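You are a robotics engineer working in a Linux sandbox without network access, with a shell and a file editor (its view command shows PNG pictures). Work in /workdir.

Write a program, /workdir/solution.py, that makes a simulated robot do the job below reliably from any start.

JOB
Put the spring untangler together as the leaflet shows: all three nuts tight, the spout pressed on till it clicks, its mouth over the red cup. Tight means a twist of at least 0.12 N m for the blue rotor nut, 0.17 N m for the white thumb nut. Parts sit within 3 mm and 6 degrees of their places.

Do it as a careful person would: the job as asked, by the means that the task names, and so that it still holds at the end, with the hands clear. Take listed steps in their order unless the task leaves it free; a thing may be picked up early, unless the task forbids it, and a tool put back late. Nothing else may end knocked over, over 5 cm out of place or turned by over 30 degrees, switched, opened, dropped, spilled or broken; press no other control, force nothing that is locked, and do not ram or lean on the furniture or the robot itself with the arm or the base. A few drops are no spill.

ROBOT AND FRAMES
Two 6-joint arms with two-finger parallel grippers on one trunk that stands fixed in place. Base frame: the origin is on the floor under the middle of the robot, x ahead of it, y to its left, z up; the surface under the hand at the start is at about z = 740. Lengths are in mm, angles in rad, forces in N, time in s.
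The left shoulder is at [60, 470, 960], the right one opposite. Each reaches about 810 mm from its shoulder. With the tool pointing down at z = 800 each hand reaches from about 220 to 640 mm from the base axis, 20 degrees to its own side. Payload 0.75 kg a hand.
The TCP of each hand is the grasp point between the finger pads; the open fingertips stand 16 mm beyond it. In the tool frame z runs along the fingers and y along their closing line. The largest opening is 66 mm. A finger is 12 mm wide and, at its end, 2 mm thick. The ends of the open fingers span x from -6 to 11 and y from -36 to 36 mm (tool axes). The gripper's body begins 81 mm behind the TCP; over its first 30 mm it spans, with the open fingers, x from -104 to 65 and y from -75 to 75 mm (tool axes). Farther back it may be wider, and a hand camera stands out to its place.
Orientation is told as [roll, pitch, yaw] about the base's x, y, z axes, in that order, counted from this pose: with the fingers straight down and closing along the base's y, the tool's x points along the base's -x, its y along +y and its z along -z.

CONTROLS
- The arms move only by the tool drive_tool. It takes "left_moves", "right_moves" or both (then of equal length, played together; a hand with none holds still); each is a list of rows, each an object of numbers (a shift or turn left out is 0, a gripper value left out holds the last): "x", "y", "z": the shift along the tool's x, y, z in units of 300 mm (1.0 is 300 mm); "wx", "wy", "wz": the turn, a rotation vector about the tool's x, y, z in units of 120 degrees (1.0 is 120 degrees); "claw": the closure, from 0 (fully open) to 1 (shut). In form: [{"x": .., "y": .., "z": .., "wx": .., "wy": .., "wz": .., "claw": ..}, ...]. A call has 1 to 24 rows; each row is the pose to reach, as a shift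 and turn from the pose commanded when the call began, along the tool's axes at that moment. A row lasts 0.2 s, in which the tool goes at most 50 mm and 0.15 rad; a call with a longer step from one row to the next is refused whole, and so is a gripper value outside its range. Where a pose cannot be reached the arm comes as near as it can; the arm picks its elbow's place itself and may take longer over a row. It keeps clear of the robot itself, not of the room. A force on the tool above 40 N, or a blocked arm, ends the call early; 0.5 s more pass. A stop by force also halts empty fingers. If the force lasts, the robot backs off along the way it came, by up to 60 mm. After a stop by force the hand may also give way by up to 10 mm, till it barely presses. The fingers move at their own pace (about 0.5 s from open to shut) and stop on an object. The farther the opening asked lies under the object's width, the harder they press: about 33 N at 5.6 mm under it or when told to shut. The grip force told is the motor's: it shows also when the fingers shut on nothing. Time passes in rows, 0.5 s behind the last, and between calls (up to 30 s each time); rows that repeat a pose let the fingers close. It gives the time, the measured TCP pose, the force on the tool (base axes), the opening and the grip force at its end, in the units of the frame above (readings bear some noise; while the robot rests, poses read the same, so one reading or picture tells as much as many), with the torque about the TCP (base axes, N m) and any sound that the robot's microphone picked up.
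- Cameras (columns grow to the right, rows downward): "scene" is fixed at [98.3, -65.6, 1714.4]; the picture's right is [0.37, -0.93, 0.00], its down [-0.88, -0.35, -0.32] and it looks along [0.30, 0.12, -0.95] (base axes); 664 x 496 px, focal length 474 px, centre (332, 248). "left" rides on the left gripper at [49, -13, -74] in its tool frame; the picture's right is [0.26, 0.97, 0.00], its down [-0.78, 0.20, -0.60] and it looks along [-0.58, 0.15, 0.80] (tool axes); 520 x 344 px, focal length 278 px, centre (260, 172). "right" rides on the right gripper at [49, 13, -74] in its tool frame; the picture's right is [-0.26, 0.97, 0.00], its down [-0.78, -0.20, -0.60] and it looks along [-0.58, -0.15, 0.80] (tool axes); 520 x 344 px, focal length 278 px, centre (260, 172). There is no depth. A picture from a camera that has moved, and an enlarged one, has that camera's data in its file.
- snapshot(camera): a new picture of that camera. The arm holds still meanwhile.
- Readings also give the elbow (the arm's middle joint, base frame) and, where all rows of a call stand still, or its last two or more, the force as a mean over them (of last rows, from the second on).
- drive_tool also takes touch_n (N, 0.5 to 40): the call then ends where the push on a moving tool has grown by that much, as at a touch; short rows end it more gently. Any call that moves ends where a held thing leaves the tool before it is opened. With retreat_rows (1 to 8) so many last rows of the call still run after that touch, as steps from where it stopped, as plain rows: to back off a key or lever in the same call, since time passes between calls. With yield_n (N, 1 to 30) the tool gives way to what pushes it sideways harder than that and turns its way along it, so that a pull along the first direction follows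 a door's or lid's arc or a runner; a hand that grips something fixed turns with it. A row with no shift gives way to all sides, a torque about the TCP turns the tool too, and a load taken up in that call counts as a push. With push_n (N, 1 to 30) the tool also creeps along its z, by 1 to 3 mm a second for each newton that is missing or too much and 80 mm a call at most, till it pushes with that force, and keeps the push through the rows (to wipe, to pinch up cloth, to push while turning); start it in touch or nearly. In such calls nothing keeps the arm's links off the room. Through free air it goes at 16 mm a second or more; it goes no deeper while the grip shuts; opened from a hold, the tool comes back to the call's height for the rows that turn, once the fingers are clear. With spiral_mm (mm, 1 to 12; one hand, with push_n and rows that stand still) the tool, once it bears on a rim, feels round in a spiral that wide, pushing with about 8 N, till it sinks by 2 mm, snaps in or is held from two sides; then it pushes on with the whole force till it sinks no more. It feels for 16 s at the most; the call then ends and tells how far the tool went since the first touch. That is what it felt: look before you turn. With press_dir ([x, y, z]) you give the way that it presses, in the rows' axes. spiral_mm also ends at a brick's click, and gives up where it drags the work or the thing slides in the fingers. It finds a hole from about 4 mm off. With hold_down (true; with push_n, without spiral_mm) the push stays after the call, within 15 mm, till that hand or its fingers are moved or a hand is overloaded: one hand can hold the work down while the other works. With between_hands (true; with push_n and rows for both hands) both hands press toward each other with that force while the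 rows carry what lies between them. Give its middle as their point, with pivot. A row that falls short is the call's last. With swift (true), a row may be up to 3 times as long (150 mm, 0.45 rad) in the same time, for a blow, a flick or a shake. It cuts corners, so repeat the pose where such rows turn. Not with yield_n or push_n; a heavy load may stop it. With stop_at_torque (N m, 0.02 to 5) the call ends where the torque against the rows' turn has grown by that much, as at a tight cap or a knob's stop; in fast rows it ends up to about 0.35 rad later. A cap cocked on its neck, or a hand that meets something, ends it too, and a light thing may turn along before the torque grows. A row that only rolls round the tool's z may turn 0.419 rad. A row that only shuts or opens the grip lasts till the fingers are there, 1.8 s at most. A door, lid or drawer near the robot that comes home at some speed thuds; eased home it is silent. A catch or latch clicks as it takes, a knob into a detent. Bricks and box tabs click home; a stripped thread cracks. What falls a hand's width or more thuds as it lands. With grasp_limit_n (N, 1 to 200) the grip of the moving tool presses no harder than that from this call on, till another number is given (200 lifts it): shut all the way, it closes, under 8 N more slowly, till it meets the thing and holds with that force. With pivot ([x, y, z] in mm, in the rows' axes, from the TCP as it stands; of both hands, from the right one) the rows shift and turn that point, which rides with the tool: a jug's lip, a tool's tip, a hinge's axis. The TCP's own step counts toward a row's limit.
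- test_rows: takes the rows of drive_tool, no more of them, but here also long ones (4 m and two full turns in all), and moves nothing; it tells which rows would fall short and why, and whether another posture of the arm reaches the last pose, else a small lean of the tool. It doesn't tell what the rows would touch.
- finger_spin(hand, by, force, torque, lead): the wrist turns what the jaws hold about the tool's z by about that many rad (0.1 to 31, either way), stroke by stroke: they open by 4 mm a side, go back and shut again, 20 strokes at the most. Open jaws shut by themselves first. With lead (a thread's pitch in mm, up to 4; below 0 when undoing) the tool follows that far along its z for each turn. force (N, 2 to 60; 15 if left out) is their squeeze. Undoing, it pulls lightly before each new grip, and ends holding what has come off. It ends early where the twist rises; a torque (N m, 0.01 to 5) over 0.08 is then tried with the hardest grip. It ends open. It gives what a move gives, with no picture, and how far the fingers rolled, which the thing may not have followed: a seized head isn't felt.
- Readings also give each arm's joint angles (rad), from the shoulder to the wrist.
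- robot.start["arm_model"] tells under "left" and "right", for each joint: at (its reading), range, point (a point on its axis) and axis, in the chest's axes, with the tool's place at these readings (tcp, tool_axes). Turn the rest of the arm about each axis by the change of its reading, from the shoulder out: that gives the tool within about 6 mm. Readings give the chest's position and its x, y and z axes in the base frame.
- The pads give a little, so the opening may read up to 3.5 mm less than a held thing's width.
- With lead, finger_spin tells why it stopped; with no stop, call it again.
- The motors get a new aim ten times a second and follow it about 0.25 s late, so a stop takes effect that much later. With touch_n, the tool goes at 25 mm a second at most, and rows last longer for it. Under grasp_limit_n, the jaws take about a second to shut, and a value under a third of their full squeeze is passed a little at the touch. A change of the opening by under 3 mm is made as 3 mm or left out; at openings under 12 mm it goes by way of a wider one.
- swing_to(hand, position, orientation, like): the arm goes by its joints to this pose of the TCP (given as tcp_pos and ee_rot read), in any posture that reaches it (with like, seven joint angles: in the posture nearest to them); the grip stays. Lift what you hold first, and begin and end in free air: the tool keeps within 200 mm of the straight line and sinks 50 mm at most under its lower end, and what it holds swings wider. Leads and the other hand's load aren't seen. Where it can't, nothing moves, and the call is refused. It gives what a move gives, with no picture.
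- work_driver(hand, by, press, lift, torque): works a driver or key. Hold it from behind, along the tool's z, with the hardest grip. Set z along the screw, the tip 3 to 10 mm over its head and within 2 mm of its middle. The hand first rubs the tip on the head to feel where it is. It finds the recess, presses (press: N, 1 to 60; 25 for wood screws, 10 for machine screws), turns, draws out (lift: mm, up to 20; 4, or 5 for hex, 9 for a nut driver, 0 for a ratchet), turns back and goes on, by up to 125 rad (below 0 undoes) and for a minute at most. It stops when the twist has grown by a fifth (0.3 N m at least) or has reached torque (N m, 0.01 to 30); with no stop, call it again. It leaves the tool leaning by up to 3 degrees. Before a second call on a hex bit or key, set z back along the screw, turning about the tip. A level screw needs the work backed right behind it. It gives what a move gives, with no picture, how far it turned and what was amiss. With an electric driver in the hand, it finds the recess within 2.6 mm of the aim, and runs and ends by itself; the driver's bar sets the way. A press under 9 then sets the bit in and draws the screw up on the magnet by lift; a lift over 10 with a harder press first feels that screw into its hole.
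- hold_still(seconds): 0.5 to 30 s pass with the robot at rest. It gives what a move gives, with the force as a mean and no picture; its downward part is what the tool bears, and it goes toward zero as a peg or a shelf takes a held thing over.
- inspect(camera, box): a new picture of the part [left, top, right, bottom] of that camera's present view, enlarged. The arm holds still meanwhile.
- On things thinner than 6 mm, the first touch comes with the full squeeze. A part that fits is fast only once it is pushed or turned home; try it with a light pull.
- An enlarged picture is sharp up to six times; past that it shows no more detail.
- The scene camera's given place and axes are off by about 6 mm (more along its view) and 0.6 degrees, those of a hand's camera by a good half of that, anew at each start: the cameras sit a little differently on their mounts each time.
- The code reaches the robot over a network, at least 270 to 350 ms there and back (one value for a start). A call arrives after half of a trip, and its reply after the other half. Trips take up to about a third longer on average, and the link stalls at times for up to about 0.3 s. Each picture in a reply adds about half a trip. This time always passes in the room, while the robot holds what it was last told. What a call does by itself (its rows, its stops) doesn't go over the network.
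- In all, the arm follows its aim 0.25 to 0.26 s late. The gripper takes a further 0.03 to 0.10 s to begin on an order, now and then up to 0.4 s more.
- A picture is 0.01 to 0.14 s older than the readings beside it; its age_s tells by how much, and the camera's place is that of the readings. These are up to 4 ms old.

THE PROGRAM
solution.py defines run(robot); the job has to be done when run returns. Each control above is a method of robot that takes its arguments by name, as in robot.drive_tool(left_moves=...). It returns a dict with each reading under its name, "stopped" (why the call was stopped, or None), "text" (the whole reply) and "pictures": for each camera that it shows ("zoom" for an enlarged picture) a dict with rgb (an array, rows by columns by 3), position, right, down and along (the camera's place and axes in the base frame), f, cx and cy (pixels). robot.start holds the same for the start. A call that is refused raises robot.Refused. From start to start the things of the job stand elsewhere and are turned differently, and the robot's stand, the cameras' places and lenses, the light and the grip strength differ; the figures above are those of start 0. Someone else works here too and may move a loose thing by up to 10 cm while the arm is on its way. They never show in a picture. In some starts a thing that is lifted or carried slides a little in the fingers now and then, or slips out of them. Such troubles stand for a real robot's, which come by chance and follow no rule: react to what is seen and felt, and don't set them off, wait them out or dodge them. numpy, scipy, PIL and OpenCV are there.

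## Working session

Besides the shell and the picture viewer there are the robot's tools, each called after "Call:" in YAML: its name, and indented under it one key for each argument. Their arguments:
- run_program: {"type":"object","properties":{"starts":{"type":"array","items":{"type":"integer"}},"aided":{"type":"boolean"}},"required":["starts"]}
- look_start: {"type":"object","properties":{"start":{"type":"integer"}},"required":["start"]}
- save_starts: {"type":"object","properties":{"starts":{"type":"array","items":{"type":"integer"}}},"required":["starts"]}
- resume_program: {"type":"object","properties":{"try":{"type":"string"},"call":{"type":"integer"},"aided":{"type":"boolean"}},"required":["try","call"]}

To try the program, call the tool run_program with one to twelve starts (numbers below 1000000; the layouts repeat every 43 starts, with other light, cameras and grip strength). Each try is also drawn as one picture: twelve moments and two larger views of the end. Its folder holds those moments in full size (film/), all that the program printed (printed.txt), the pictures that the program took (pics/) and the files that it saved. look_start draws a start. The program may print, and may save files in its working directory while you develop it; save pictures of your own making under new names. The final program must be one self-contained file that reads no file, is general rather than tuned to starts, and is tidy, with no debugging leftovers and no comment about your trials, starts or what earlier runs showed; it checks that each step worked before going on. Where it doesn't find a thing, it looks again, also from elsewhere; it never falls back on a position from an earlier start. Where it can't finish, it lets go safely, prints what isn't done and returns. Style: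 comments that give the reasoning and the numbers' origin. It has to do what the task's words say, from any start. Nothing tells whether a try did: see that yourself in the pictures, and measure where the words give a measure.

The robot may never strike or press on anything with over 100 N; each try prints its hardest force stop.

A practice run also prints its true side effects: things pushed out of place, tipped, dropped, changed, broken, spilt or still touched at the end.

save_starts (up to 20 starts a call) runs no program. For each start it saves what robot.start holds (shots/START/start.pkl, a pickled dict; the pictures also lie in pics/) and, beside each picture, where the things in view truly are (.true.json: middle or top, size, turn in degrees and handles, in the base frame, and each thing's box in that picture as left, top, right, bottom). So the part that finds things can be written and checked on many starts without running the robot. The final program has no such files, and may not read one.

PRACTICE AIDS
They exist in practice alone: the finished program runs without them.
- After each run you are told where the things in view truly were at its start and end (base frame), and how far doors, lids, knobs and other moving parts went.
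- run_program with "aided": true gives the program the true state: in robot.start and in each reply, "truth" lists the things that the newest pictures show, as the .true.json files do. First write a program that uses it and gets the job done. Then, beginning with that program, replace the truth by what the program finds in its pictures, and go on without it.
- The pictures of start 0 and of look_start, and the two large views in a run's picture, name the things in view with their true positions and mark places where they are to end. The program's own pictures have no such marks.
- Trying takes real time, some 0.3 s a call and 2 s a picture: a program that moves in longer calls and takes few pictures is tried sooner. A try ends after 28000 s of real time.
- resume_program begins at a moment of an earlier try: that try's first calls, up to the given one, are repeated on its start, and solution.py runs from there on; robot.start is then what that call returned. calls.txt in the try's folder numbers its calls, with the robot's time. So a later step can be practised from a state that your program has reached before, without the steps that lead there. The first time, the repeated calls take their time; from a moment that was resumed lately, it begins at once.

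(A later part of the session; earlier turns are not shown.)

Call:
run_program:
  starts: [258,259,260,261,262,263,264,265,266,267,268,269]

```text
start 258: the program ran to its end; ended at 1569 s after 854 calls; force stops 0; side effects: none; picture: runs/051_start258/film.png
truly, at the start (base frame, mm): untangler base middle [524.0, 96.0, 823.0], turned -78.0 degrees; orange rotor middle [344.0, 165.0, 748.0], turned -96.0 degrees; clear drum middle [529.0, 267.0, 775.0], turned 87.0 degrees; black drum lid middle [361.0, 293.0, 751.0], turned 110.0 degrees; red catch cup middle [317.0, -103.0, 764.0], turned 17.0 degrees; yellow funnel middle [387.0, 12.0, 766.0], turned -35.0 degrees; blue rotor nut middle [615.0, 233.0, 747.0], turned -130.0 degrees; white thumb nut middle [286.0, 21.0, 747.0], turned -151.0 degrees; white thumb nut middle [512.0, -190.0, 747.0], turned 43.0 degrees; grey outlet spout middle [511.0, -187.0, 749.0], turned -150.0 degrees; brass thumb nut middle [463.0, -233.0, 747.0], turned -90.0 degrees; peg board middle [535.0, -101.0, 759.0], turned -90.0 degrees; ram bar middle [400.0, -290.0, 747.0], turned -90.0 degrees; steel lever middle [330.0, -293.0, 754.0], turned 180.0 degrees; red spacer middle [523.0, -235.0, 750.0], turned -90.0 degrees; brass thumb nut middle [463.0, -293.0, 747.0], turned -90.0 degrees
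truly, at the end (base frame, mm): untangler base middle [469.0, 140.0, 823.0], turned -73.0 degrees; clear drum middle [458.0, 172.0, 847.0], turned -2.0 degrees; black drum lid middle [459.0, 172.0, 893.0], turned -72.0 degrees; red catch cup middle [487.0, 84.0, 836.0], turned -10.0 degrees; yellow funnel middle [454.0, 189.0, 913.0], turned -16.0 degrees; white thumb nut middle [508.0, 188.0, 897.0], turned 173.0 degrees; white thumb nut middle [409.0, 157.0, 897.0], turned -177.0 degrees; grey outlet spout middle [476.0, 118.0, 907.0], turned -73.0 degrees; black ball knob middle [330.0, -440.0, 753.0], turned -90.0 degrees; steel lever middle [330.0, -293.0, 754.0], turned 180.0 degrees; brass die middle [400.0, -440.0, 751.0], turned -90.0 degrees; ram bar middle [400.0, -290.0, 747.0], turned -90.0 degrees; blue bridge middle [382.0, -610.0, 765.0], turned -90.0 degrees; brass thumb nut middle [463.0, -293.0, 747.0], turned -90.0 degrees; brass thumb nut middle [463.0, -233.0, 747.0], turned -90.0 degrees
calibrate the cameras on the base
calibrated on 1 + 16 + 16 views, which miss by 1.3 to 5.5 standard deviations
find the parts
draw the base into reach
  moving the drum with the left hand
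  drawing the base by [-56.  42.] mm with the left hand
put the rotor on
screw the blue nut tight
  moving the blue nut with the left hand
put the drum on
put the lid on
run the first white nut down
screw the second white nut tight
  moving the white nut with the right hand
screw the first white nut tight
put the cup in its dish
press the spout on
  passing the spout to the left hand
put the funnel in its socket
look the work over
All steps are done.

start 259: the program ran to its end; ended at 1831 s after 980 calls; force stops 0; side effects: none; picture: runs/051_start259/film.png
truly, at the start (base frame, mm): untangler base middle [509.0, 28.0, 823.0], turned -103.0 degrees; orange rotor middle [313.0, 43.0, 748.0], turned 139.0 degrees; clear drum middle [512.0, 197.0, 775.0], turned -76.0 degrees; black drum lid middle [321.0, 164.0, 751.0], turned 96.0 degrees; red catch cup middle [393.0, -166.0, 764.0], turned -169.0 degrees; yellow funnel middle [576.0, -138.0, 766.0], turned 179.0 degrees; blue rotor nut middle [394.0, 42.0, 747.0], turned -60.0 degrees; white thumb nut middle [231.0, -199.0, 747.0], turned 34.0 degrees; white thumb nut middle [332.0, -125.0, 747.0], turned -126.0 degrees; grey outlet spout middle [293.0, -50.0, 749.0], turned 37.0 degrees; peg board middle [509.0, -160.0, 759.0], turned -76.0 degrees; brass thumb nut middle [413.0, -283.0, 747.0], turned -90.0 degrees; red spacer middle [473.0, -285.0, 750.0], turned -90.0 degrees; ram bar middle [350.0, -340.0, 747.0], turned -90.0 degrees; brass thumb nut middle [413.0, -343.0, 747.0], turned -90.0 degrees; steel lever middle [280.0, -343.0, 754.0], turned 180.0 degrees
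truly, at the end (base frame, mm): untangler base middle [420.0, 116.0, 823.0], turned -73.0 degrees; orange rotor middle [410.0, 149.0, 829.0], turned -178.0 degrees; clear drum middle [410.0, 149.0, 847.0], turned -86.0 degrees; black drum lid middle [410.0, 149.0, 893.0], turned -73.0 degrees; red catch cup middle [437.0, 62.0, 836.0], turned -45.0 degrees; yellow funnel middle [405.0, 166.0, 913.0], turned -88.0 degrees; blue rotor nut middle [410.0, 149.0, 844.0], turned -134.0 degrees; white thumb nut middle [360.0, 133.0, 897.0], turned 172.0 degrees; white thumb nut middle [459.0, 164.0, 897.0], turned 48.0 degrees; grey outlet spout middle [427.0, 95.0, 907.0], turned -73.0 degrees; steel lever middle [280.0, -343.0, 754.0], turned 180.0 degrees; black ball knob middle [280.0, -490.0, 753.0], turned -90.0 degrees; ram bar middle [350.0, -340.0, 747.0], turned -90.0 degrees; brass die middle [350.0, -490.0, 751.0], turned -90.0 degrees; brass thumb nut middle [413.0, -343.0, 747.0], turned -90.0 degrees; brass thumb nut middle [413.0, -283.0, 747.0], turned -90.0 degrees
calibrate the cameras on the base
calibrated on 1 + 16 + 16 views, which miss by 0.7 to 2.4 standard deviations
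find the parts
draw the base into reach
  moving the blue nut with the left hand
  moving the drum with the left hand
  moving the lid with the left hand
  drawing the base by [-105.   93.] mm with the left hand
put the rotor on
screw the blue nut tight
put the drum on
put the lid on
run the first white nut down
  moving the white nut with the right hand
screw the second white nut tight
  moving the white nut with the right hand
screw the first white nut tight
put the cup in its dish
press the spout on
  passing the spout to the left hand
put the funnel in its socket
look the work over
All steps are done.

start 260: the program ran to its end; ended at 1628 s after 909 calls; force stops 0; side effects: none; picture: runs/051_start260/film.png
truly, at the start (base frame, mm): untangler base middle [490.0, 34.0, 823.0], turned -91.0 degrees; orange rotor middle [289.0, 127.0, 748.0], turned 12.0 degrees; clear drum middle [507.0, 246.0, 775.0], turned 150.0 degrees; black drum lid middle [352.0, 228.0, 751.0], turned -90.0 degrees; red catch cup middle [302.0, -169.0, 764.0], turned 17.0 degrees; yellow funnel middle [353.0, -55.0, 766.0], turned -4.0 degrees; blue rotor nut middle [224.0, 192.0, 747.0], turned -94.0 degrees; white thumb nut middle [262.0, -32.0, 747.0], turned 68.0 degrees; white thumb nut middle [341.0, 60.0, 747.0], turned 144.0 degrees; grey outlet spout middle [426.0, -189.0, 756.0], turned -112.0 degrees; peg board middle [484.0, -179.0, 759.0], turned -105.0 degrees; brass thumb nut middle [413.0, -283.0, 747.0], turned -90.0 degrees; red spacer middle [473.0, -285.0, 750.0], turned -90.0 degrees; ram bar middle [350.0, -340.0, 747.0], turned -90.0 degrees; return spring middle [530.0, -285.0, 762.0], turned -90.0 degrees; brass thumb nut middle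 [413.0, -343.0, 747.0], turned -90.0 degrees
truly, at the end (base frame, mm): untangler base middle [434.0, 99.0, 823.0], turned -73.0 degrees; orange rotor middle [424.0, 131.0, 829.0], turned -88.0 degrees; clear drum middle [424.0, 132.0, 847.0], turned 74.0 degrees; black drum lid middle [424.0, 131.0, 893.0], turned -73.0 degrees; red catch cup middle [451.0, 43.0, 836.0], turned -117.0 degrees; yellow funnel middle [419.0, 148.0, 913.0], turned 12.0 degrees; blue rotor nut middle [424.0, 131.0, 844.0], turned -47.0 degrees; white thumb nut middle [374.0, 116.0, 897.0], turned -153.0 degrees; white thumb nut middle [473.0, 147.0, 897.0], turned 165.0 degrees; grey outlet spout middle [440.0, 77.0, 907.0], turned -75.0 degrees; steel lever middle [280.0, -343.0, 754.0], turned -180.0 degrees; black ball knob middle [280.0, -490.0, 753.0], turned -90.0 degrees; ram bar middle [350.0, -340.0, 747.0], turned -90.0 degrees; brass die middle [350.0, -490.0, 751.0], turned -90.0 degrees; brass thumb nut middle [413.0, -343.0, 747.0], turned -90.0 degrees; brass thumb nut middle [413.0, -283.0, 747.0], turned -90.0 degrees
calibrate the cameras on the base
calibrated on 1 + 16 + 16 views, which miss by 0.9 to 4.6 standard deviations
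find the parts
draw the base into reach
  moving the lid with the left hand
  moving the spout with the right hand
  drawing the base by [-66.  61.] mm with the left hand
put the rotor on
screw the blue nut tight
put the drum on
put the lid on
run the first white nut down
  moving the white nut with the left hand
screw the second white nut tight
screw the first white nut tight
put the cup in its dish
press the spout on
  passing the spout to the left hand
put the funnel in its socket
look the work over
All steps are done.

start 261: the program ran to its end; ended at 1904 s after 1080 calls; force stops 0; side effects: none; picture: runs/051_start261/film.png
truly, at the start (base frame, mm): untangler base middle [548.0, -30.0, 823.0], turned -77.0 degrees; orange rotor middle [383.0, 46.0, 748.0], turned -52.0 degrees; clear drum middle [591.0, 152.0, 775.0], turned -38.0 degrees; black drum lid middle [408.0, 200.0, 751.0], turned -145.0 degrees; red catch cup middle [382.0, -255.0, 764.0], turned 0.0 degrees; yellow funnel middle [357.0, -46.0, 766.0], turned -4.0 degrees; blue rotor nut middle [427.0, -74.0, 747.0], turned -57.0 degrees; white thumb nut middle [354.0, -182.0, 747.0], turned 20.0 degrees; white thumb nut middle [402.0, -175.0, 747.0], turned 119.0 degrees; grey outlet spout middle [351.0, 54.0, 758.0], turned 167.0 degrees; peg board middle [535.0, -201.0, 759.0], turned -90.0 degrees; brass thumb nut middle [463.0, -333.0, 747.0], turned -90.0 degrees; steel lever middle [330.0, -393.0, 754.0], turned 180.0 degrees; ram bar middle [400.0, -390.0, 747.0], turned -90.0 degrees; red spacer middle [523.0, -335.0, 750.0], turned -90.0 degrees; brass thumb nut middle [463.0, -393.0, 747.0], turned -90.0 degrees
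truly, at the end (base frame, mm): untangler base middle [496.0, 154.0, 823.0], turned -31.0 degrees; orange rotor middle [467.0, 172.0, 829.0], turned -31.0 degrees; clear drum middle [467.0, 173.0, 847.0], turned 126.0 degrees; black drum lid middle [467.0, 172.0, 893.0], turned -31.0 degrees; red catch cup middle [546.0, 124.0, 836.0], turned 44.0 degrees; yellow funnel middle [452.0, 181.0, 913.0], turned 25.0 degrees; white thumb nut middle [494.0, 216.0, 897.0], turned 69.0 degrees; white thumb nut middle [440.0, 128.0, 897.0], turned -121.0 degrees; grey outlet spout middle [516.0, 145.0, 907.0], turned -28.0 degrees; steel lever middle [330.0, -393.0, 754.0], turned 180.0 degrees; black ball knob middle [330.0, -540.0, 753.0], turned -90.0 degrees; ram bar middle [400.0, -390.0, 747.0], turned -90.0 degrees; brass die middle [400.0, -540.0, 751.0], turned -90.0 degrees; brass thumb nut middle [463.0, -393.0, 747.0], turned -90.0 degrees; brass thumb nut middle [463.0, -333.0, 747.0], turned -90.0 degrees; red spacer middle [523.0, -390.0, 750.0], turned -90.0 degrees
calibrate the cameras on the base
calibrated on 1 + 16 + 16 views, which miss by 0.7 to 2.7 standard deviations
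find the parts
draw the base into reach
  moving the drum with the left hand
  moving the lid with the left hand
  drawing the base by [-79. 162.] mm with the left hand
put the rotor on
  moving the spout with the left hand
screw the blue nut tight
  moving the blue nut with the right hand
put the drum on
put the lid on
run the first white nut down
  moving the white nut with the right hand
screw the second white nut tight
  moving the white nut with the right hand
screw the first white nut tight
put the cup in its dish
  moving the cup with the right hand
press the spout on
  passing the spout to the left hand
put the funnel in its socket
look the work over
All steps are done.

start 262: the program ran to its end; ended at 1589 s after 1052 calls; force stops 0; side effects: none; picture: runs/051_start262/film.png
truly, at the start (base frame, mm): untangler base middle [468.0, 55.0, 823.0], turned 6.0 degrees; orange rotor middle [418.0, 176.0, 748.0], turned 81.0 degrees; clear drum middle [437.0, 293.0, 775.0], turned -150.0 degrees; black drum lid middle [294.0, 319.0, 751.0], turned -90.0 degrees; red catch cup middle [283.0, -138.0, 764.0], turned 159.0 degrees; yellow funnel middle [305.0, 0.0, 766.0], turned 119.0 degrees; blue rotor nut middle [413.0, -185.0, 747.0], turned -90.0 degrees; white thumb nut middle [385.0, -97.0, 747.0], turned 46.0 degrees; white thumb nut middle [259.0, 135.0, 747.0], turned -153.0 degrees; grey outlet spout middle [320.0, 136.0, 749.0], turned 93.0 degrees; brass thumb nut middle [413.0, -233.0, 747.0], turned -90.0 degrees; peg board middle [485.0, -101.0, 759.0], turned -90.0 degrees; ram bar middle [350.0, -290.0, 747.0], turned -90.0 degrees; steel lever middle [280.0, -293.0, 754.0], turned 180.0 degrees; red spacer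 middle [473.0, -235.0, 750.0], turned -90.0 degrees; brass thumb nut middle [413.0, -293.0, 747.0], turned -90.0 degrees
truly, at the end (base frame, mm): untangler base middle [427.0, 131.0, 823.0], turned -7.0 degrees; orange rotor middle [393.0, 135.0, 829.0], turned -22.0 degrees; clear drum middle [392.0, 136.0, 847.0], turned 128.0 degrees; black drum lid middle [393.0, 135.0, 893.0], turned -7.0 degrees; red catch cup middle [283.0, -138.0, 764.0], turned 159.0 degrees; yellow funnel middle [305.0, 0.0, 766.0], turned 119.0 degrees; blue rotor nut middle [393.0, 135.0, 844.0], turned 55.0 degrees; white thumb nut middle [250.0, 39.0, 747.0], turned -179.0 degrees; white thumb nut middle [399.0, 187.0, 898.0], turned -132.0 degrees; grey outlet spout middle [258.0, 100.0, 749.0], turned 0.0 degrees; black ball knob middle [280.0, -440.0, 753.0], turned -90.0 degrees; steel lever middle [280.0, -293.0, 754.0], turned 180.0 degrees; brass die middle [350.0, -440.0, 751.0], turned -90.0 degrees; ram bar middle [350.0, -290.0, 747.0], turned -90.0 degrees; brass thumb nut middle [413.0, -293.0, 747.0], turned -90.0 degrees; blue bridge middle [332.0, -610.0, 765.0], turned -90.0 degrees
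calibrate the cameras on the base
calibrated on 1 + 16 + 16 views, which miss by 0.7 to 2.6 standard deviations
find the parts
draw the base into reach
  moving the rotor with the left hand
  moving the spout with the left hand
  drawing the base by [-47.  77.] mm with the left hand
put the rotor on
screw the blue nut tight
  moving the blue nut with the right hand
put the drum on
put the lid on
run the first white nut down
screw the second white nut tight
  moving the white nut with the right hand
  the white nut isn't where it was
  the white nut isn't where it was
  the white nut isn't where it was
  the white nut isn't where it was
  the white nut isn't where it was
  the white nut isn't where it was
  the white nut isn't where it was
  the white nut isn't where it was
Not done: screw the second white nut tight; screw the first white nut tight; put the cup in its dish; press the spout on; put the funnel in its socket; look the work over

start 263: the program ran to its end; ended at 1597 s after 890 calls; force stops 0; side effects: none; picture: runs/051_start263/film.png
truly, at the start (base frame, mm): untangler base middle [506.0, 64.0, 823.0], turned -83.0 degrees; orange rotor middle [260.0, 173.0, 748.0], turned -112.0 degrees; clear drum middle [561.0, 283.0, 775.0], turned 91.0 degrees; black drum lid middle [305.0, 289.0, 751.0], turned -77.0 degrees; red catch cup middle [282.0, -52.0, 764.0], turned 5.0 degrees; yellow funnel middle [375.0, 24.0, 766.0], turned -22.0 degrees; blue rotor nut middle [279.0, 58.0, 747.0], turned -79.0 degrees; white thumb nut middle [386.0, -58.0, 747.0], turned -70.0 degrees; white thumb nut middle [444.0, 252.0, 747.0], turned -27.0 degrees; grey outlet spout middle [379.0, -185.0, 749.0], turned 151.0 degrees; peg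 board middle [479.0, -104.0, 759.0], turned -90.0 degrees; brass thumb nut middle [413.0, -233.0, 747.0], turned -90.0 degrees; red spacer middle [473.0, -235.0, 750.0], turned -90.0 degrees; ram bar middle [350.0, -290.0, 747.0], turned -90.0 degrees; brass thumb nut middle [413.0, -293.0, 747.0], turned -90.0 degrees; return spring middle [530.0, -235.0, 762.0], turned -90.0 degrees
truly, at the end (base frame, mm): untangler base middle [423.0, 120.0, 823.0], turned -76.0 degrees; orange rotor middle [415.0, 153.0, 829.0], turned 15.0 degrees; clear drum middle [414.0, 153.0, 847.0], turned 61.0 degrees; black drum lid middle [415.0, 152.0, 893.0], turned -76.0 degrees; red catch cup middle [437.0, 64.0, 836.0], turned 19.0 degrees; yellow funnel middle [410.0, 170.0, 913.0], turned -23.0 degrees; white thumb nut middle [364.0, 140.0, 897.0], turned -164.0 degrees; white thumb nut middle [465.0, 166.0, 897.0], turned 155.0 degrees; grey outlet spout middle [428.0, 98.0, 907.0], turned -77.0 degrees; black ball knob middle [280.0, -440.0, 753.0], turned -90.0 degrees; steel lever middle [280.0, -293.0, 754.0], turned -180.0 degrees; brass die middle [350.0, -440.0, 751.0], turned -90.0 degrees; ram bar middle [350.0, -290.0, 747.0], turned -90.0 degrees; brass thumb nut middle [413.0, -293.0, 747.0], turned -90.0 degrees; blue bridge middle [333.0, -610.0, 765.0], turned -90.0 degrees; brass thumb nut middle [413.0, -235.0, 747.0], turned -87.0 degrees
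calibrate the cameras on the base
calibrated on 1 + 16 + 15 views, which miss by 0.8 to 3.2 standard deviations
find the parts
draw the base into reach
  drawing the base by [-46.  53.] mm with the left hand
  moving the funnel with the left hand
  drawing the base by [-46.  20.] mm with the left hand
put the rotor on
screw the blue nut tight
put the drum on
put the lid on
run the first white nut down
  moving the white nut with the left hand
screw the second white nut tight
  moving the white nut with the right hand
screw the first white nut tight
put the cup in its dish
press the spout on
  passing the spout to the left hand
put the funnel in its socket
look the work over
All steps are done.

start 264: the program ran to its end; ended at 1659 s after 992 calls; force stops 0; side effects: none; picture: runs/051_start264/film.png
truly, at the start (base frame, mm): untangler base middle [521.0, 75.0, 823.0], turned 59.0 degrees; orange rotor middle [344.0, 157.0, 748.0], turned -86.0 degrees; clear drum middle [568.0, 254.0, 775.0], turned -173.0 degrees; black drum lid middle [399.0, 289.0, 751.0], turned -97.0 degrees; red catch cup middle [374.0, -76.0, 764.0], turned -176.0 degrees; yellow funnel middle [587.0, -126.0, 778.0], turned 87.0 degrees; blue rotor nut middle [276.0, 206.0, 747.0], turned -175.0 degrees; white thumb nut middle [432.0, -140.0, 747.0], turned 62.0 degrees; white thumb nut middle [527.0, -183.0, 747.0], turned -86.0 degrees; grey outlet spout middle [316.0, 58.0, 749.0], turned 22.0 degrees; peg board middle [535.0, -101.0, 759.0], turned -90.0 degrees; brass thumb nut middle [463.0, -233.0, 747.0], turned -90.0 degrees; ram bar middle [400.0, -290.0, 747.0], turned -90.0 degrees; steel lever middle [330.0, -293.0, 754.0], turned 180.0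 degrees; red spacer middle [523.0, -235.0, 750.0], turned -90.0 degrees; brass thumb nut middle [463.0, -293.0, 747.0], turned -90.0 degrees
truly, at the end (base frame, mm): untangler base middle [381.0, 115.0, 823.0], turned 75.0 degrees; orange rotor middle [372.0, 83.0, 829.0], turned 59.0 degrees; clear drum middle [372.0, 82.0, 847.0], turned -161.0 degrees; black drum lid middle [372.0, 83.0, 893.0], turned 75.0 degrees; red catch cup middle [396.0, 172.0, 836.0], turned 170.0 degrees; yellow funnel middle [367.0, 66.0, 913.0], turned 118.0 degrees; blue rotor nut middle [372.0, 83.0, 844.0], turned -14.0 degrees; white thumb nut middle [322.0, 96.0, 897.0], turned -129.0 degrees; white thumb nut middle [422.0, 69.0, 897.0], turned 180.0 degrees; grey outlet spout middle [387.0, 137.0, 907.0], turned 74.0 degrees; black ball knob middle [330.0, -440.0, 753.0], turned -90.0 degrees; steel lever middle [330.0, -293.0, 754.0], turned 180.0 degrees; brass die middle [400.0, -440.0, 751.0], turned -90.0 degrees; ram bar middle [400.0, -290.0, 747.0], turned -90.0 degrees; blue bridge middle [382.0, -610.0, 765.0], turned -90.0 degrees; brass thumb nut middle [463.0, -293.0, 747.0], turned -90.0 degrees
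calibrate the cameras on the base
calibrated on 1 + 16 + 15 views, which miss by 1.3 to 3.1 standard deviations
find the parts
draw the base into reach
  moving the rotor with the left hand
  moving the spout with the left hand
  drawing the base by [-156.   55.] mm with the left hand
put the rotor on
screw the blue nut tight
put the drum on
put the lid on
run the first white nut down
  moving the white nut with the right hand
screw the second white nut tight
  moving the white nut with the right hand
screw the first white nut tight
put the cup in its dish
press the spout on
  passing the spout to the left hand
put the funnel in its socket
look the work over
All steps are done.

start 265: the program ran to its end; ended at 1657 s after 930 calls; force stops 0; side effects: none; picture: runs/051_start265/film.png
truly, at the start (base frame, mm): untangler base middle [502.0, -8.0, 823.0], turned 117.0 degrees; orange rotor middle [350.0, 72.0, 748.0], turned -98.0 degrees; clear drum middle [555.0, 177.0, 775.0], turned -109.0 degrees; black drum lid middle [405.0, 175.0, 751.0], turned -90.0 degrees; red catch cup middle [403.0, -179.0, 764.0], turned 0.0 degrees; yellow funnel middle [322.0, -178.0, 766.0], turned -117.0 degrees; blue rotor nut middle [341.0, 245.0, 747.0], turned 87.0 degrees; white thumb nut middle [298.0, -41.0, 747.0], turned -73.0 degrees; white thumb nut middle [372.0, -30.0, 747.0], turned 110.0 degrees; grey outlet spout middle [574.0, -252.0, 757.0], turned -17.0 degrees; peg board middle [551.0, -198.0, 759.0], turned -78.0 degrees; brass thumb nut middle [463.0, -333.0, 747.0], turned -90.0 degrees; ram bar middle [400.0, -390.0, 747.0], turned -90.0 degrees; steel lever middle [330.0, -393.0, 754.0], turned 180.0 degrees; red spacer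 middle [523.0, -335.0, 750.0], turned -90.0 degrees; brass thumb nut middle [463.0, -393.0, 747.0], turned -90.0 degrees
truly, at the end (base frame, mm): untangler base middle [376.0, 123.0, 823.0], turned 119.0 degrees; orange rotor middle [393.0, 93.0, 829.0], turned -166.0 degrees; clear drum middle [393.0, 93.0, 847.0], turned -136.0 degrees; black drum lid middle [393.0, 93.0, 893.0], turned 119.0 degrees; red catch cup middle [348.0, 173.0, 836.0], turned -148.0 degrees; yellow funnel middle [403.0, 78.0, 913.0], turned 152.0 degrees; blue rotor nut middle [393.0, 93.0, 844.0], turned 42.0 degrees; white thumb nut middle [348.0, 68.0, 897.0], turned -25.0 degrees; white thumb nut middle [438.0, 119.0, 897.0], turned -14.0 degrees; grey outlet spout middle [366.0, 142.0, 907.0], turned 119.0 degrees; steel lever middle [330.0, -393.0, 754.0], turned 180.0 degrees; black ball knob middle [330.0, -540.0, 753.0], turned -90.0 degrees; ram bar middle [400.0, -390.0, 747.0], turned -90.0 degrees; brass die middle [400.0, -540.0, 751.0], turned -90.0 degrees; brass thumb nut middle [463.0, -393.0, 747.0], turned -90.0 degrees; brass thumb nut middle [463.0, -333.0, 747.0], turned -90.0 degrees
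calibrate the cameras on the base
calibrated on 1 + 16 + 15 views, which miss by 0.9 to 3.3 standard deviations
find the parts
draw the base into reach
  moving the rotor with the left hand
  moving the lid with the left hand
  drawing the base by [-121.  131.] mm with the left hand
  drawing the base by [-60.  66.] mm with the left hand
put the rotor on
screw the blue nut tight
put the drum on
put the lid on
run the first white nut down
screw the second white nut tight
screw the first white nut tight
put the cup in its dish
  moving the cup with the right hand
press the spout on
  passing the spout to the left hand
put the funnel in its socket
look the work over
All steps are done.

start 266: the program ran to its end; ended at 1694 s after 957 calls; force stops 0; side effects: none; picture: runs/051_start266/film.png
truly, at the start (base frame, mm): untangler base middle [468.0, 114.0, 823.0], turned 87.0 degrees; orange rotor middle [239.0, 152.0, 748.0], turned 90.0 degrees; clear drum middle [518.0, 300.0, 775.0], turned -96.0 degrees; black drum lid middle [362.0, 296.0, 751.0], turned 169.0 degrees; red catch cup middle [295.0, -141.0, 764.0], turned -56.0 degrees; yellow funnel middle [511.0, -147.0, 778.0], turned 130.0 degrees; blue rotor nut middle [275.0, -11.0, 747.0], turned 7.0 degrees; white thumb nut middle [363.0, -101.0, 747.0], turned 64.0 degrees; white thumb nut middle [349.0, 183.0, 747.0], turned 176.0 degrees; grey outlet spout middle [334.0, 97.0, 749.0], turned 91.0 degrees; peg board middle [524.0, -104.0, 759.0], turned -90.0 degrees; brass thumb nut middle [413.0, -233.0, 747.0], turned -90.0 degrees; red spacer middle [473.0, -235.0, 750.0], turned -90.0 degrees; ram bar middle [350.0, -290.0, 747.0], turned -90.0 degrees; return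 spring middle [530.0, -235.0, 762.0], turned -90.0 degrees; brass thumb nut middle [413.0, -293.0, 747.0], turned -90.0 degrees
truly, at the end (base frame, mm): untangler base middle [389.0, 175.0, 823.0], turned 111.0 degrees; clear drum middle [401.0, 143.0, 847.0], turned 179.0 degrees; black drum lid middle [401.0, 143.0, 893.0], turned 111.0 degrees; red catch cup middle [369.0, 229.0, 836.0], turned 9.0 degrees; yellow funnel middle [408.0, 127.0, 913.0], turned -133.0 degrees; blue rotor nut middle [401.0, 143.0, 844.0], turned 46.0 degrees; white thumb nut middle [450.0, 162.0, 897.0], turned 159.0 degrees; white thumb nut middle [353.0, 125.0, 897.0], turned -128.0 degrees; grey outlet spout middle [381.0, 195.0, 907.0], turned 111.0 degrees; black ball knob middle [280.0, -440.0, 753.0], turned -90.0 degrees; steel lever middle [280.0, -293.0, 754.0], turned -180.0 degrees; brass die middle [350.0, -440.0, 751.0], turned -90.0 degrees; ram bar middle [350.0, -290.0, 747.0], turned -90.0 degrees; brass thumb nut middle [413.0, -293.0, 747.0], turned -90.0 degrees; blue bridge middle [333.0, -610.0, 765.0], turned -90.0 degrees; brass thumb nut middle [413.0, -233.0, 747.0], turned -90.0 degrees
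calibrate the cameras on the base
calibrated on 1 + 16 + 16 views, which miss by 0.9 to 7.5 standard deviations
find the parts
draw the base into reach
  moving the lid with the left hand
  moving the white nut with the left hand
  moving the spout with the left hand
  moving the rotor with the left hand
  drawing the base by [-82.  57.] mm with the left hand
  drawing the base by [-36.  31.] mm with the left hand
put the rotor on
screw the blue nut tight
put the drum on
put the lid on
run the first white nut down
screw the second white nut tight
  moving the white nut with the right hand
screw the first white nut tight
put the cup in its dish
press the spout on
  passing the spout to the left hand
put the funnel in its socket
look the work over
All steps are done.

start 267: the program ran to its end; ended at 1748 s after 1065 calls; force stops 0; side effects: none; picture: runs/051_start267/film.png
truly, at the start (base frame, mm): untangler base middle [535.0, 63.0, 823.0], turned -91.0 degrees; orange rotor middle [365.0, 62.0, 748.0], turned -62.0 degrees; clear drum middle [593.0, 245.0, 775.0], turned -14.0 degrees; black drum lid middle [335.0, 205.0, 751.0], turned 80.0 degrees; red catch cup middle [433.0, -161.0, 764.0], turned 144.0 degrees; yellow funnel middle [605.0, -199.0, 766.0], turned 90.0 degrees; blue rotor nut middle [386.0, -43.0, 747.0], turned -35.0 degrees; white thumb nut middle [281.0, 16.0, 747.0], turned -158.0 degrees; white thumb nut middle [339.0, -30.0, 747.0], turned 105.0 degrees; grey outlet spout middle [454.0, -77.0, 749.0], turned 93.0 degrees; steel lever middle [330.0, -343.0, 754.0], turned -180.0 degrees; brass thumb nut middle [463.0, -283.0, 747.0], turned -90.0 degrees; ram bar middle [400.0, -340.0, 747.0], turned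 -90.0 degrees; peg board middle [557.0, -124.0, 759.0], turned -91.0 degrees; brass thumb nut middle [463.0, -343.0, 747.0], turned -90.0 degrees
truly, at the end (base frame, mm): untangler base middle [467.0, 126.0, 823.0], turned -72.0 degrees; orange rotor middle [456.0, 158.0, 829.0], turned -178.0 degrees; clear drum middle [457.0, 158.0, 847.0], turned 63.0 degrees; black drum lid middle [457.0, 159.0, 893.0], turned -72.0 degrees; red catch cup middle [484.0, 71.0, 836.0], turned -123.0 degrees; yellow funnel middle [451.0, 176.0, 913.0], turned -97.0 degrees; blue rotor nut middle [456.0, 159.0, 844.0], turned 131.0 degrees; white thumb nut middle [506.0, 175.0, 897.0], turned -169.0 degrees; white thumb nut middle [407.0, 143.0, 897.0], turned 136.0 degrees; grey outlet spout middle [474.0, 105.0, 907.0], turned -72.0 degrees; steel lever middle [330.0, -343.0, 754.0], turned -180.0 degrees; black ball knob middle [330.0, -490.0, 753.0], turned -90.0 degrees; ram bar middle [400.0, -340.0, 747.0], turned -90.0 degrees; brass die middle [400.0, -490.0, 751.0], turned -90.0 degrees; brass thumb nut middle [463.0, -343.0, 747.0], turned -90.0 degrees; brass thumb nut middle [463.0, -283.0, 747.0], turned -90.0 degrees
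calibrate the cameras on the base
calibrated on 1 + 16 + 16 views, which miss by 1.3 to 3.8 standard deviations
find the parts
draw the base into reach
  moving the lid with the left hand
  drawing the base by [-78.  62.] mm with the left hand
put the rotor on
screw the blue nut tight
  moving the blue nut with the right hand
put the drum on
put the lid on
run the first white nut down
screw the second white nut tight
screw the first white nut tight
put the cup in its dish
press the spout on
  passing the spout to the left hand
put the funnel in its socket
  moving the funnel with the right hand
  the funnel isn't where it was
  moving the funnel with the right hand
look the work over
All steps are done.

start 268: the program ran to its end; ended at 1805 s after 1003 calls; force stops 0; side effects: none; picture: runs/051_start268/film.png
truly, at the start (base frame, mm): untangler base middle [504.0, -11.0, 823.0], turned -94.0 degrees; orange rotor middle [307.0, 34.0, 748.0], turned -47.0 degrees; clear drum middle [535.0, 146.0, 775.0], turned -92.0 degrees; black drum lid middle [411.0, 195.0, 751.0], turned -99.0 degrees; red catch cup middle [293.0, -233.0, 764.0], turned 109.0 degrees; yellow funnel middle [473.0, -211.0, 766.0], turned -155.0 degrees; blue rotor nut middle [386.0, 96.0, 747.0], turned 151.0 degrees; white thumb nut middle [394.0, -181.0, 747.0], turned -141.0 degrees; white thumb nut middle [571.0, -292.0, 747.0], turned 153.0 degrees; grey outlet spout middle [354.0, -86.0, 749.0], turned 131.0 degrees; brass thumb nut middle [463.0, -333.0, 747.0], turned -90.0 degrees; peg board middle [548.0, -178.0, 759.0], turned -96.0 degrees; ram bar middle [400.0, -390.0, 747.0], turned -90.0 degrees; steel lever middle [330.0, -393.0, 754.0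], turned 180.0 degrees; red spacer middle [523.0, -335.0, 750.0], turned -90.0 degrees; brass thumb nut middle [463.0, -393.0, 747.0], turned -90.0 degrees
truly, at the end (base frame, mm): untangler base middle [419.0, 98.0, 823.0], turned -58.0 degrees; clear drum middle [400.0, 128.0, 847.0], turned -110.0 degrees; black drum lid middle [401.0, 127.0, 893.0], turned -58.0 degrees; red catch cup middle [450.0, 50.0, 836.0], turned -54.0 degrees; yellow funnel middle [392.0, 142.0, 913.0], turned 147.0 degrees; white thumb nut middle [445.0, 155.0, 897.0], turned 121.0 degrees; white thumb nut middle [357.0, 100.0, 897.0], turned -26.0 degrees; grey outlet spout middle [431.0, 79.0, 907.0], turned -58.0 degrees; steel lever middle [330.0, -393.0, 754.0], turned 180.0 degrees; black ball knob middle [330.0, -540.0, 753.0], turned -90.0 degrees; ram bar middle [400.0, -390.0, 747.0], turned -90.0 degrees; brass die middle [400.0, -540.0, 751.0], turned -90.0 degrees; brass thumb nut middle [463.0, -393.0, 747.0], turned -90.0 degrees; brass thumb nut middle [463.0, -333.0, 747.0], turned -90.0 degrees; red spacer middle [523.0, -390.0, 750.0], turned -90.0 degrees
calibrate the cameras on the base
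calibrated on 1 + 16 + 16 views, which miss by 0.9 to 2.6 standard deviations
find the parts
draw the base into reach
  moving the blue nut with the left hand
  moving the drum with the left hand
  moving the lid with the left hand
  drawing the base by [-106.  106.] mm with the left hand
put the rotor on
screw the blue nut tight
put the drum on
put the lid on
  moving the lid with the left hand
run the first white nut down
  moving the white nut with the right hand
screw the second white nut tight
  moving the white nut with the right hand
screw the first white nut tight
put the cup in its dish
press the spout on
  passing the spout to the left hand
  the hand has lost its way to the spout
  passing the spout to the left hand
put the funnel in its socket
look the work over
All steps are done.

start 269: the program ran to its end; ended at 1919 s after 1077 calls; force stops 0; side effects: none; picture: runs/051_start269/film.png
truly, at the start (base frame, mm): untangler base middle [480.0, -1.0, 823.0], turned 89.0 degrees; orange rotor middle [354.0, -66.0, 748.0], turned -76.0 degrees; clear drum middle [499.0, 172.0, 775.0], turned -143.0 degrees; black drum lid middle [284.0, 118.0, 751.0], turned 11.0 degrees; red catch cup middle [262.0, -205.0, 764.0], turned -34.0 degrees; yellow funnel middle [620.0, -189.0, 758.0], turned 140.0 degrees; blue rotor nut middle [363.0, -154.0, 747.0], turned -127.0 degrees; white thumb nut middle [379.0, 58.0, 747.0], turned 134.0 degrees; white thumb nut middle [348.0, -204.0, 747.0], turned 160.0 degrees; grey outlet spout middle [334.0, -48.0, 758.0], turned -17.0 degrees; peg board middle [528.0, -194.0, 759.0], turned -73.0 degrees; brass thumb nut middle [413.0, -383.0, 747.0], turned -90.0 degrees; red spacer middle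 [473.0, -385.0, 750.0], turned -90.0 degrees; return spring middle [530.0, -385.0, 762.0], turned -90.0 degrees; ram bar middle [350.0, -440.0, 747.0], turned -90.0 degrees; brass thumb nut middle [413.0, -443.0, 747.0], turned -90.0 degrees
truly, at the end (base frame, mm): untangler base middle [364.0, -65.0, 823.0], turned 79.0 degrees; orange rotor middle [358.0, -98.0, 829.0], turned -177.0 degrees; clear drum middle [357.0, -97.0, 847.0], turned 127.0 degrees; black drum lid middle [358.0, -98.0, 893.0], turned 79.0 degrees; red catch cup middle [376.0, -8.0, 836.0], turned -104.0 degrees; yellow funnel middle [354.0, -116.0, 913.0], turned -106.0 degrees; white thumb nut middle [408.0, -108.0, 897.0], turned -109.0 degrees; white thumb nut middle [306.0, -88.0, 897.0], turned 171.0 degrees; grey outlet spout middle [369.0, -44.0, 907.0], turned 78.0 degrees; steel lever middle [280.0, -443.0, 754.0], turned 180.0 degrees; ram bar middle [350.0, -440.0, 747.0], turned -90.0 degrees; brass thumb nut middle [413.0, -383.0, 747.0], turned -90.0 degrees; brass thumb nut middle [413.0, -443.0, 747.0], turned -90.0 degrees; black ball knob middle [280.0, -590.0, 753.0], turned -90.0 degrees; brass die middle [350.0, -590.0, 751.0], turned -90.0 degrees; red spacer middle [473.0, -385.0, 750.0], turned -90.0 degrees
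calibrate the cameras on the base
calibrated on 1 + 16 + 16 views, which miss by 0.9 to 4.1 standard deviations
find the parts
  the funnel doesn't show yet
draw the base into reach
  moving the spout with the left hand
  moving the rotor with the right hand
  moving the blue nut with the right hand
  moving the white nut with the left hand
  moving the spout with the left hand
  drawing the base by [-111.  -67.] mm with the right hand
put the rotor on
screw the blue nut tight
put the drum on
put the lid on
run the first white nut down
  moving the white nut with the right hand
screw the second white nut tight
screw the first white nut tight
put the cup in its dish
press the spout on
  passing the spout to the right hand
put the funnel in its socket
  moving the funnel with the right hand
look the work over
All steps are done.
```

```bash
cd /workdir; ls runs/051_start262 | head; ls runs/051_start262/pics | wc -l; ls runs/051_start262/pics | tail -120 | grep png | tr '\n' ' '; cat dev/sh.py; cat dev/tr.sh; tail -150 runs/051_start262/calls.txt | cut -c1-150
```

```text
calls.txt
film
film.png
pics
printed.txt
solution.py
1070
917_zoom.png 918_zoom.png 919_zoom.png 920_zoom.png 921_zoom.png 922_zoom.png 923_zoom.png 926_left.png 927_zoom.png 930_zoom.png 931_zoom.png 938_zoom.png 939_zoom.png 940_zoom.png 941_zoom.png 942_zoom.png 943_zoom.png 944_zoom.png 945_zoom.png 946_zoom.png 947_zoom.png 948_zoom.png 949_zoom.png 950_zoom.png 951_zoom.png 952_zoom.png 953_zoom.png 954_zoom.png 955_zoom.png 956_zoom.png 957_zoom.png 958_zoom.png 959_zoom.png 960_zoom.png 964_zoom.png 965_zoom.png 966_zoom.png 967_zoom.png 968_zoom.png 969_zoom.png 970_zoom.png 971_zoom.png 972_zoom.png 973_zoom.png 974_zoom.png 975_zoom.png 978_zoom.png 979_zoom.png 980_zoom.png 981_zoom.png 982_zoom.png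 983_zoom.png 984_zoom.png 985_zoom.png 986_zoom.png 987_zoom.png 991_left.png 992_zoom.png 996_zoom.png 997_zoom.png import sys,glob,cv2,numpy as np
# usage: sh.py run cols scale pattern... 
run=sorted(glob.glob('/workdir/runs/%s*'%sys.argv[1]))[0]; c=int(sys.argv[2]); k=float(sys.argv[3]); fs=[]
for p in sys.argv[4:]: fs+=sorted(glob.glob(run+'/'+p))
ims=[cv2.resize(cv2.imread(f),None,fx=k,fy=k,interpolation=cv2.INTER_AREA) for f in fs]
h=max(i.shape[0] for i in ims); w=max(i.shape[1] for i in ims); M=np.zeros((h*((len(ims)+c-1)//c),w*c,3),np.uint8)
for j,(i,f) in enumerate(zip(ims,fs)):
    cv2.putText(i,f.split('/')[-1][:-4],(3,12),0,.45,(0,255,255)); M[(j//c)*h:(j//c)*h+i.shape[0],(j%c)*w:(j%c)*w+i.shape[1]]=i
cv2.imwrite('/workdir/pics/a.png',M); print(len(fs),M.shape)
#!/bin/bash
# tr.sh run from to [every]
awk -F'[][]' -v a=$2 -v b=$3 '($2>=a && $2<=b)' /workdir/runs/$1/trace.txt | sed "s/drive //; s/grasp_limit_n/g/; s/stop_at_torque/st/; s/the torque grew.*/TQ/; s/  */ /g; s/\[ /[/g" | grep -v TEXT | cut -c1-170 | awk -v n=${4:-1} 'NR%n==0 || n==1'
903 1406.8 s inspect
904 1407.3 s inspect
905 1408.0 s inspect
906 1408.6 s inspect
907 1409.2 s inspect
908 1409.8 s inspect
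909 1410.3 s inspect
910 1410.8 s inspect
911 1411.2 s inspect
912 1411.8 s inspect
913 1412.4 s inspect
914 1413.0 s inspect
915 1419.1 s drive_tool
916 1420.2 s drive_tool
917 1420.6 s inspect
918 1421.1 s inspect
919 1421.7 s inspect
920 1422.2 s inspect
921 1422.8 s inspect
922 1423.4 s inspect
923 1424.0 s inspect
924 1424.5 s inspect
925 1425.0 s inspect
926 1425.6 s inspect
927 1429.1 s drive_tool
928 1434.8 s drive_tool
929 1439.8 s drive_tool
930 1440.1 s snapshot
931 1440.6 s inspect
932 1442.3 s drive_tool
933 1444.1 s drive_tool
934 1445.2 s drive_tool
935 1445.5 s inspect
936 1446.1 s inspect
937 1452.2 s drive_tool
938 1455.2 s drive_tool
939 1455.6 s inspect
940 1456.3 s inspect
941 1456.8 s inspect
942 1457.4 s inspect
943 1458.0 s inspect
944 1458.7 s inspect
945 1459.2 s inspect
946 1459.9 s inspect
947 1460.5 s inspect
948 1461.3 s inspect
949 1461.8 s inspect
950 1462.4 s inspect
951 1463.0 s inspect
952 1463.8 s inspect
953 1464.5 s inspect
954 1465.1 s inspect
955 1465.8 s inspect
956 1466.4 s inspect
957 1466.9 s inspect
958 1467.4 s inspect
959 1467.9 s inspect
960 1468.5 s inspect
961 1469.1 s inspect
962 1475.2 s drive_tool
963 1476.4 s drive_tool
964 1477.9 s drive_tool
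965 1478.2 s inspect
966 1478.7 s inspect
967 1479.3 s inspect
968 1479.9 s inspect
969 1480.5 s inspect
970 1481.0 s inspect
971 1481.6 s inspect
972 1487.9 s drive_tool
973 1493.5 s drive_tool
974 1494.7 s drive_tool
975 1495.1 s inspect
976 1495.6 s inspect
977 1496.3 s inspect
978 1496.8 s inspect
979 1497.4 s inspect
980 1498.0 s inspect
981 1498.6 s inspect
982 1499.2 s inspect
983 1499.8 s inspect
984 1500.2 s inspect
985 1504.0 s drive_tool
986 1507.4 s drive_tool
987 1507.7 s snapshot
988 1508.2 s inspect
989 1510.0 s drive_tool
990 1511.8 s drive_tool
991 1512.1 s inspect
992 1512.7 s inspect
993 1518.8 s drive_tool
994 1521.8 s drive_tool
995 1522.2 s inspect
996 1522.8 s inspect
997 1523.4 s inspect
998 1524.0 s inspect
999 1524.6 s inspect
1000 1525.3 s inspect
1001 1525.8 s inspect
1002 1526.6 s inspect
1003 1527.2 s inspect
1004 1527.8 s inspect
1005 1528.4 s inspect
1006 1529.2 s inspect
1007 1529.8 s inspect
1008 1530.5 s inspect
1009 1531.2 s inspect
1010 1531.9 s inspect
1011 1532.6 s inspect
1012 1533.2 s inspect
1013 1533.9 s inspect
1014 1534.4 s inspect
1015 1534.9 s inspect
1016 1535.5 s inspect
1017 1536.1 s inspect
1018 1540.0 s drive_tool
1019 1541.4 s drive_tool
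1020 1541.7 s inspect
1021 1542.2 s inspect
1022 1542.8 s inspect
1023 1543.5 s inspect
1024 1544.1 s inspect
1025 1544.8 s inspect
1026 1545.4 s inspect
1027 1546.0 s inspect
1028 1546.6 s inspect
1029 1552.7 s drive_tool
1030 1555.8 s drive_tool
1031 1557.1 s drive_tool
1032 1557.4 s inspect
1033 1557.9 s inspect
1034 1558.6 s inspect
1035 1559.2 s inspect
1036 1559.8 s inspect
1037 1560.4 s inspect
1038 1561.0 s inspect
1039 1564.8 s drive_tool
1040 1568.0 s drive_tool
1041 1568.3 s snapshot
1042 1568.8 s inspect
1043 1570.6 s drive_tool
1044 1572.4 s drive_tool
1045 1572.7 s inspect
1046 1573.3 s inspect
1047 1574.6 s drive_tool
1048 1575.8 s drive_tool
1049 1578.1 s drive_tool
1050 1579.9 s drive_tool
1051 1585.7 s drive_tool
1052 1588.6 s drive_tool
```

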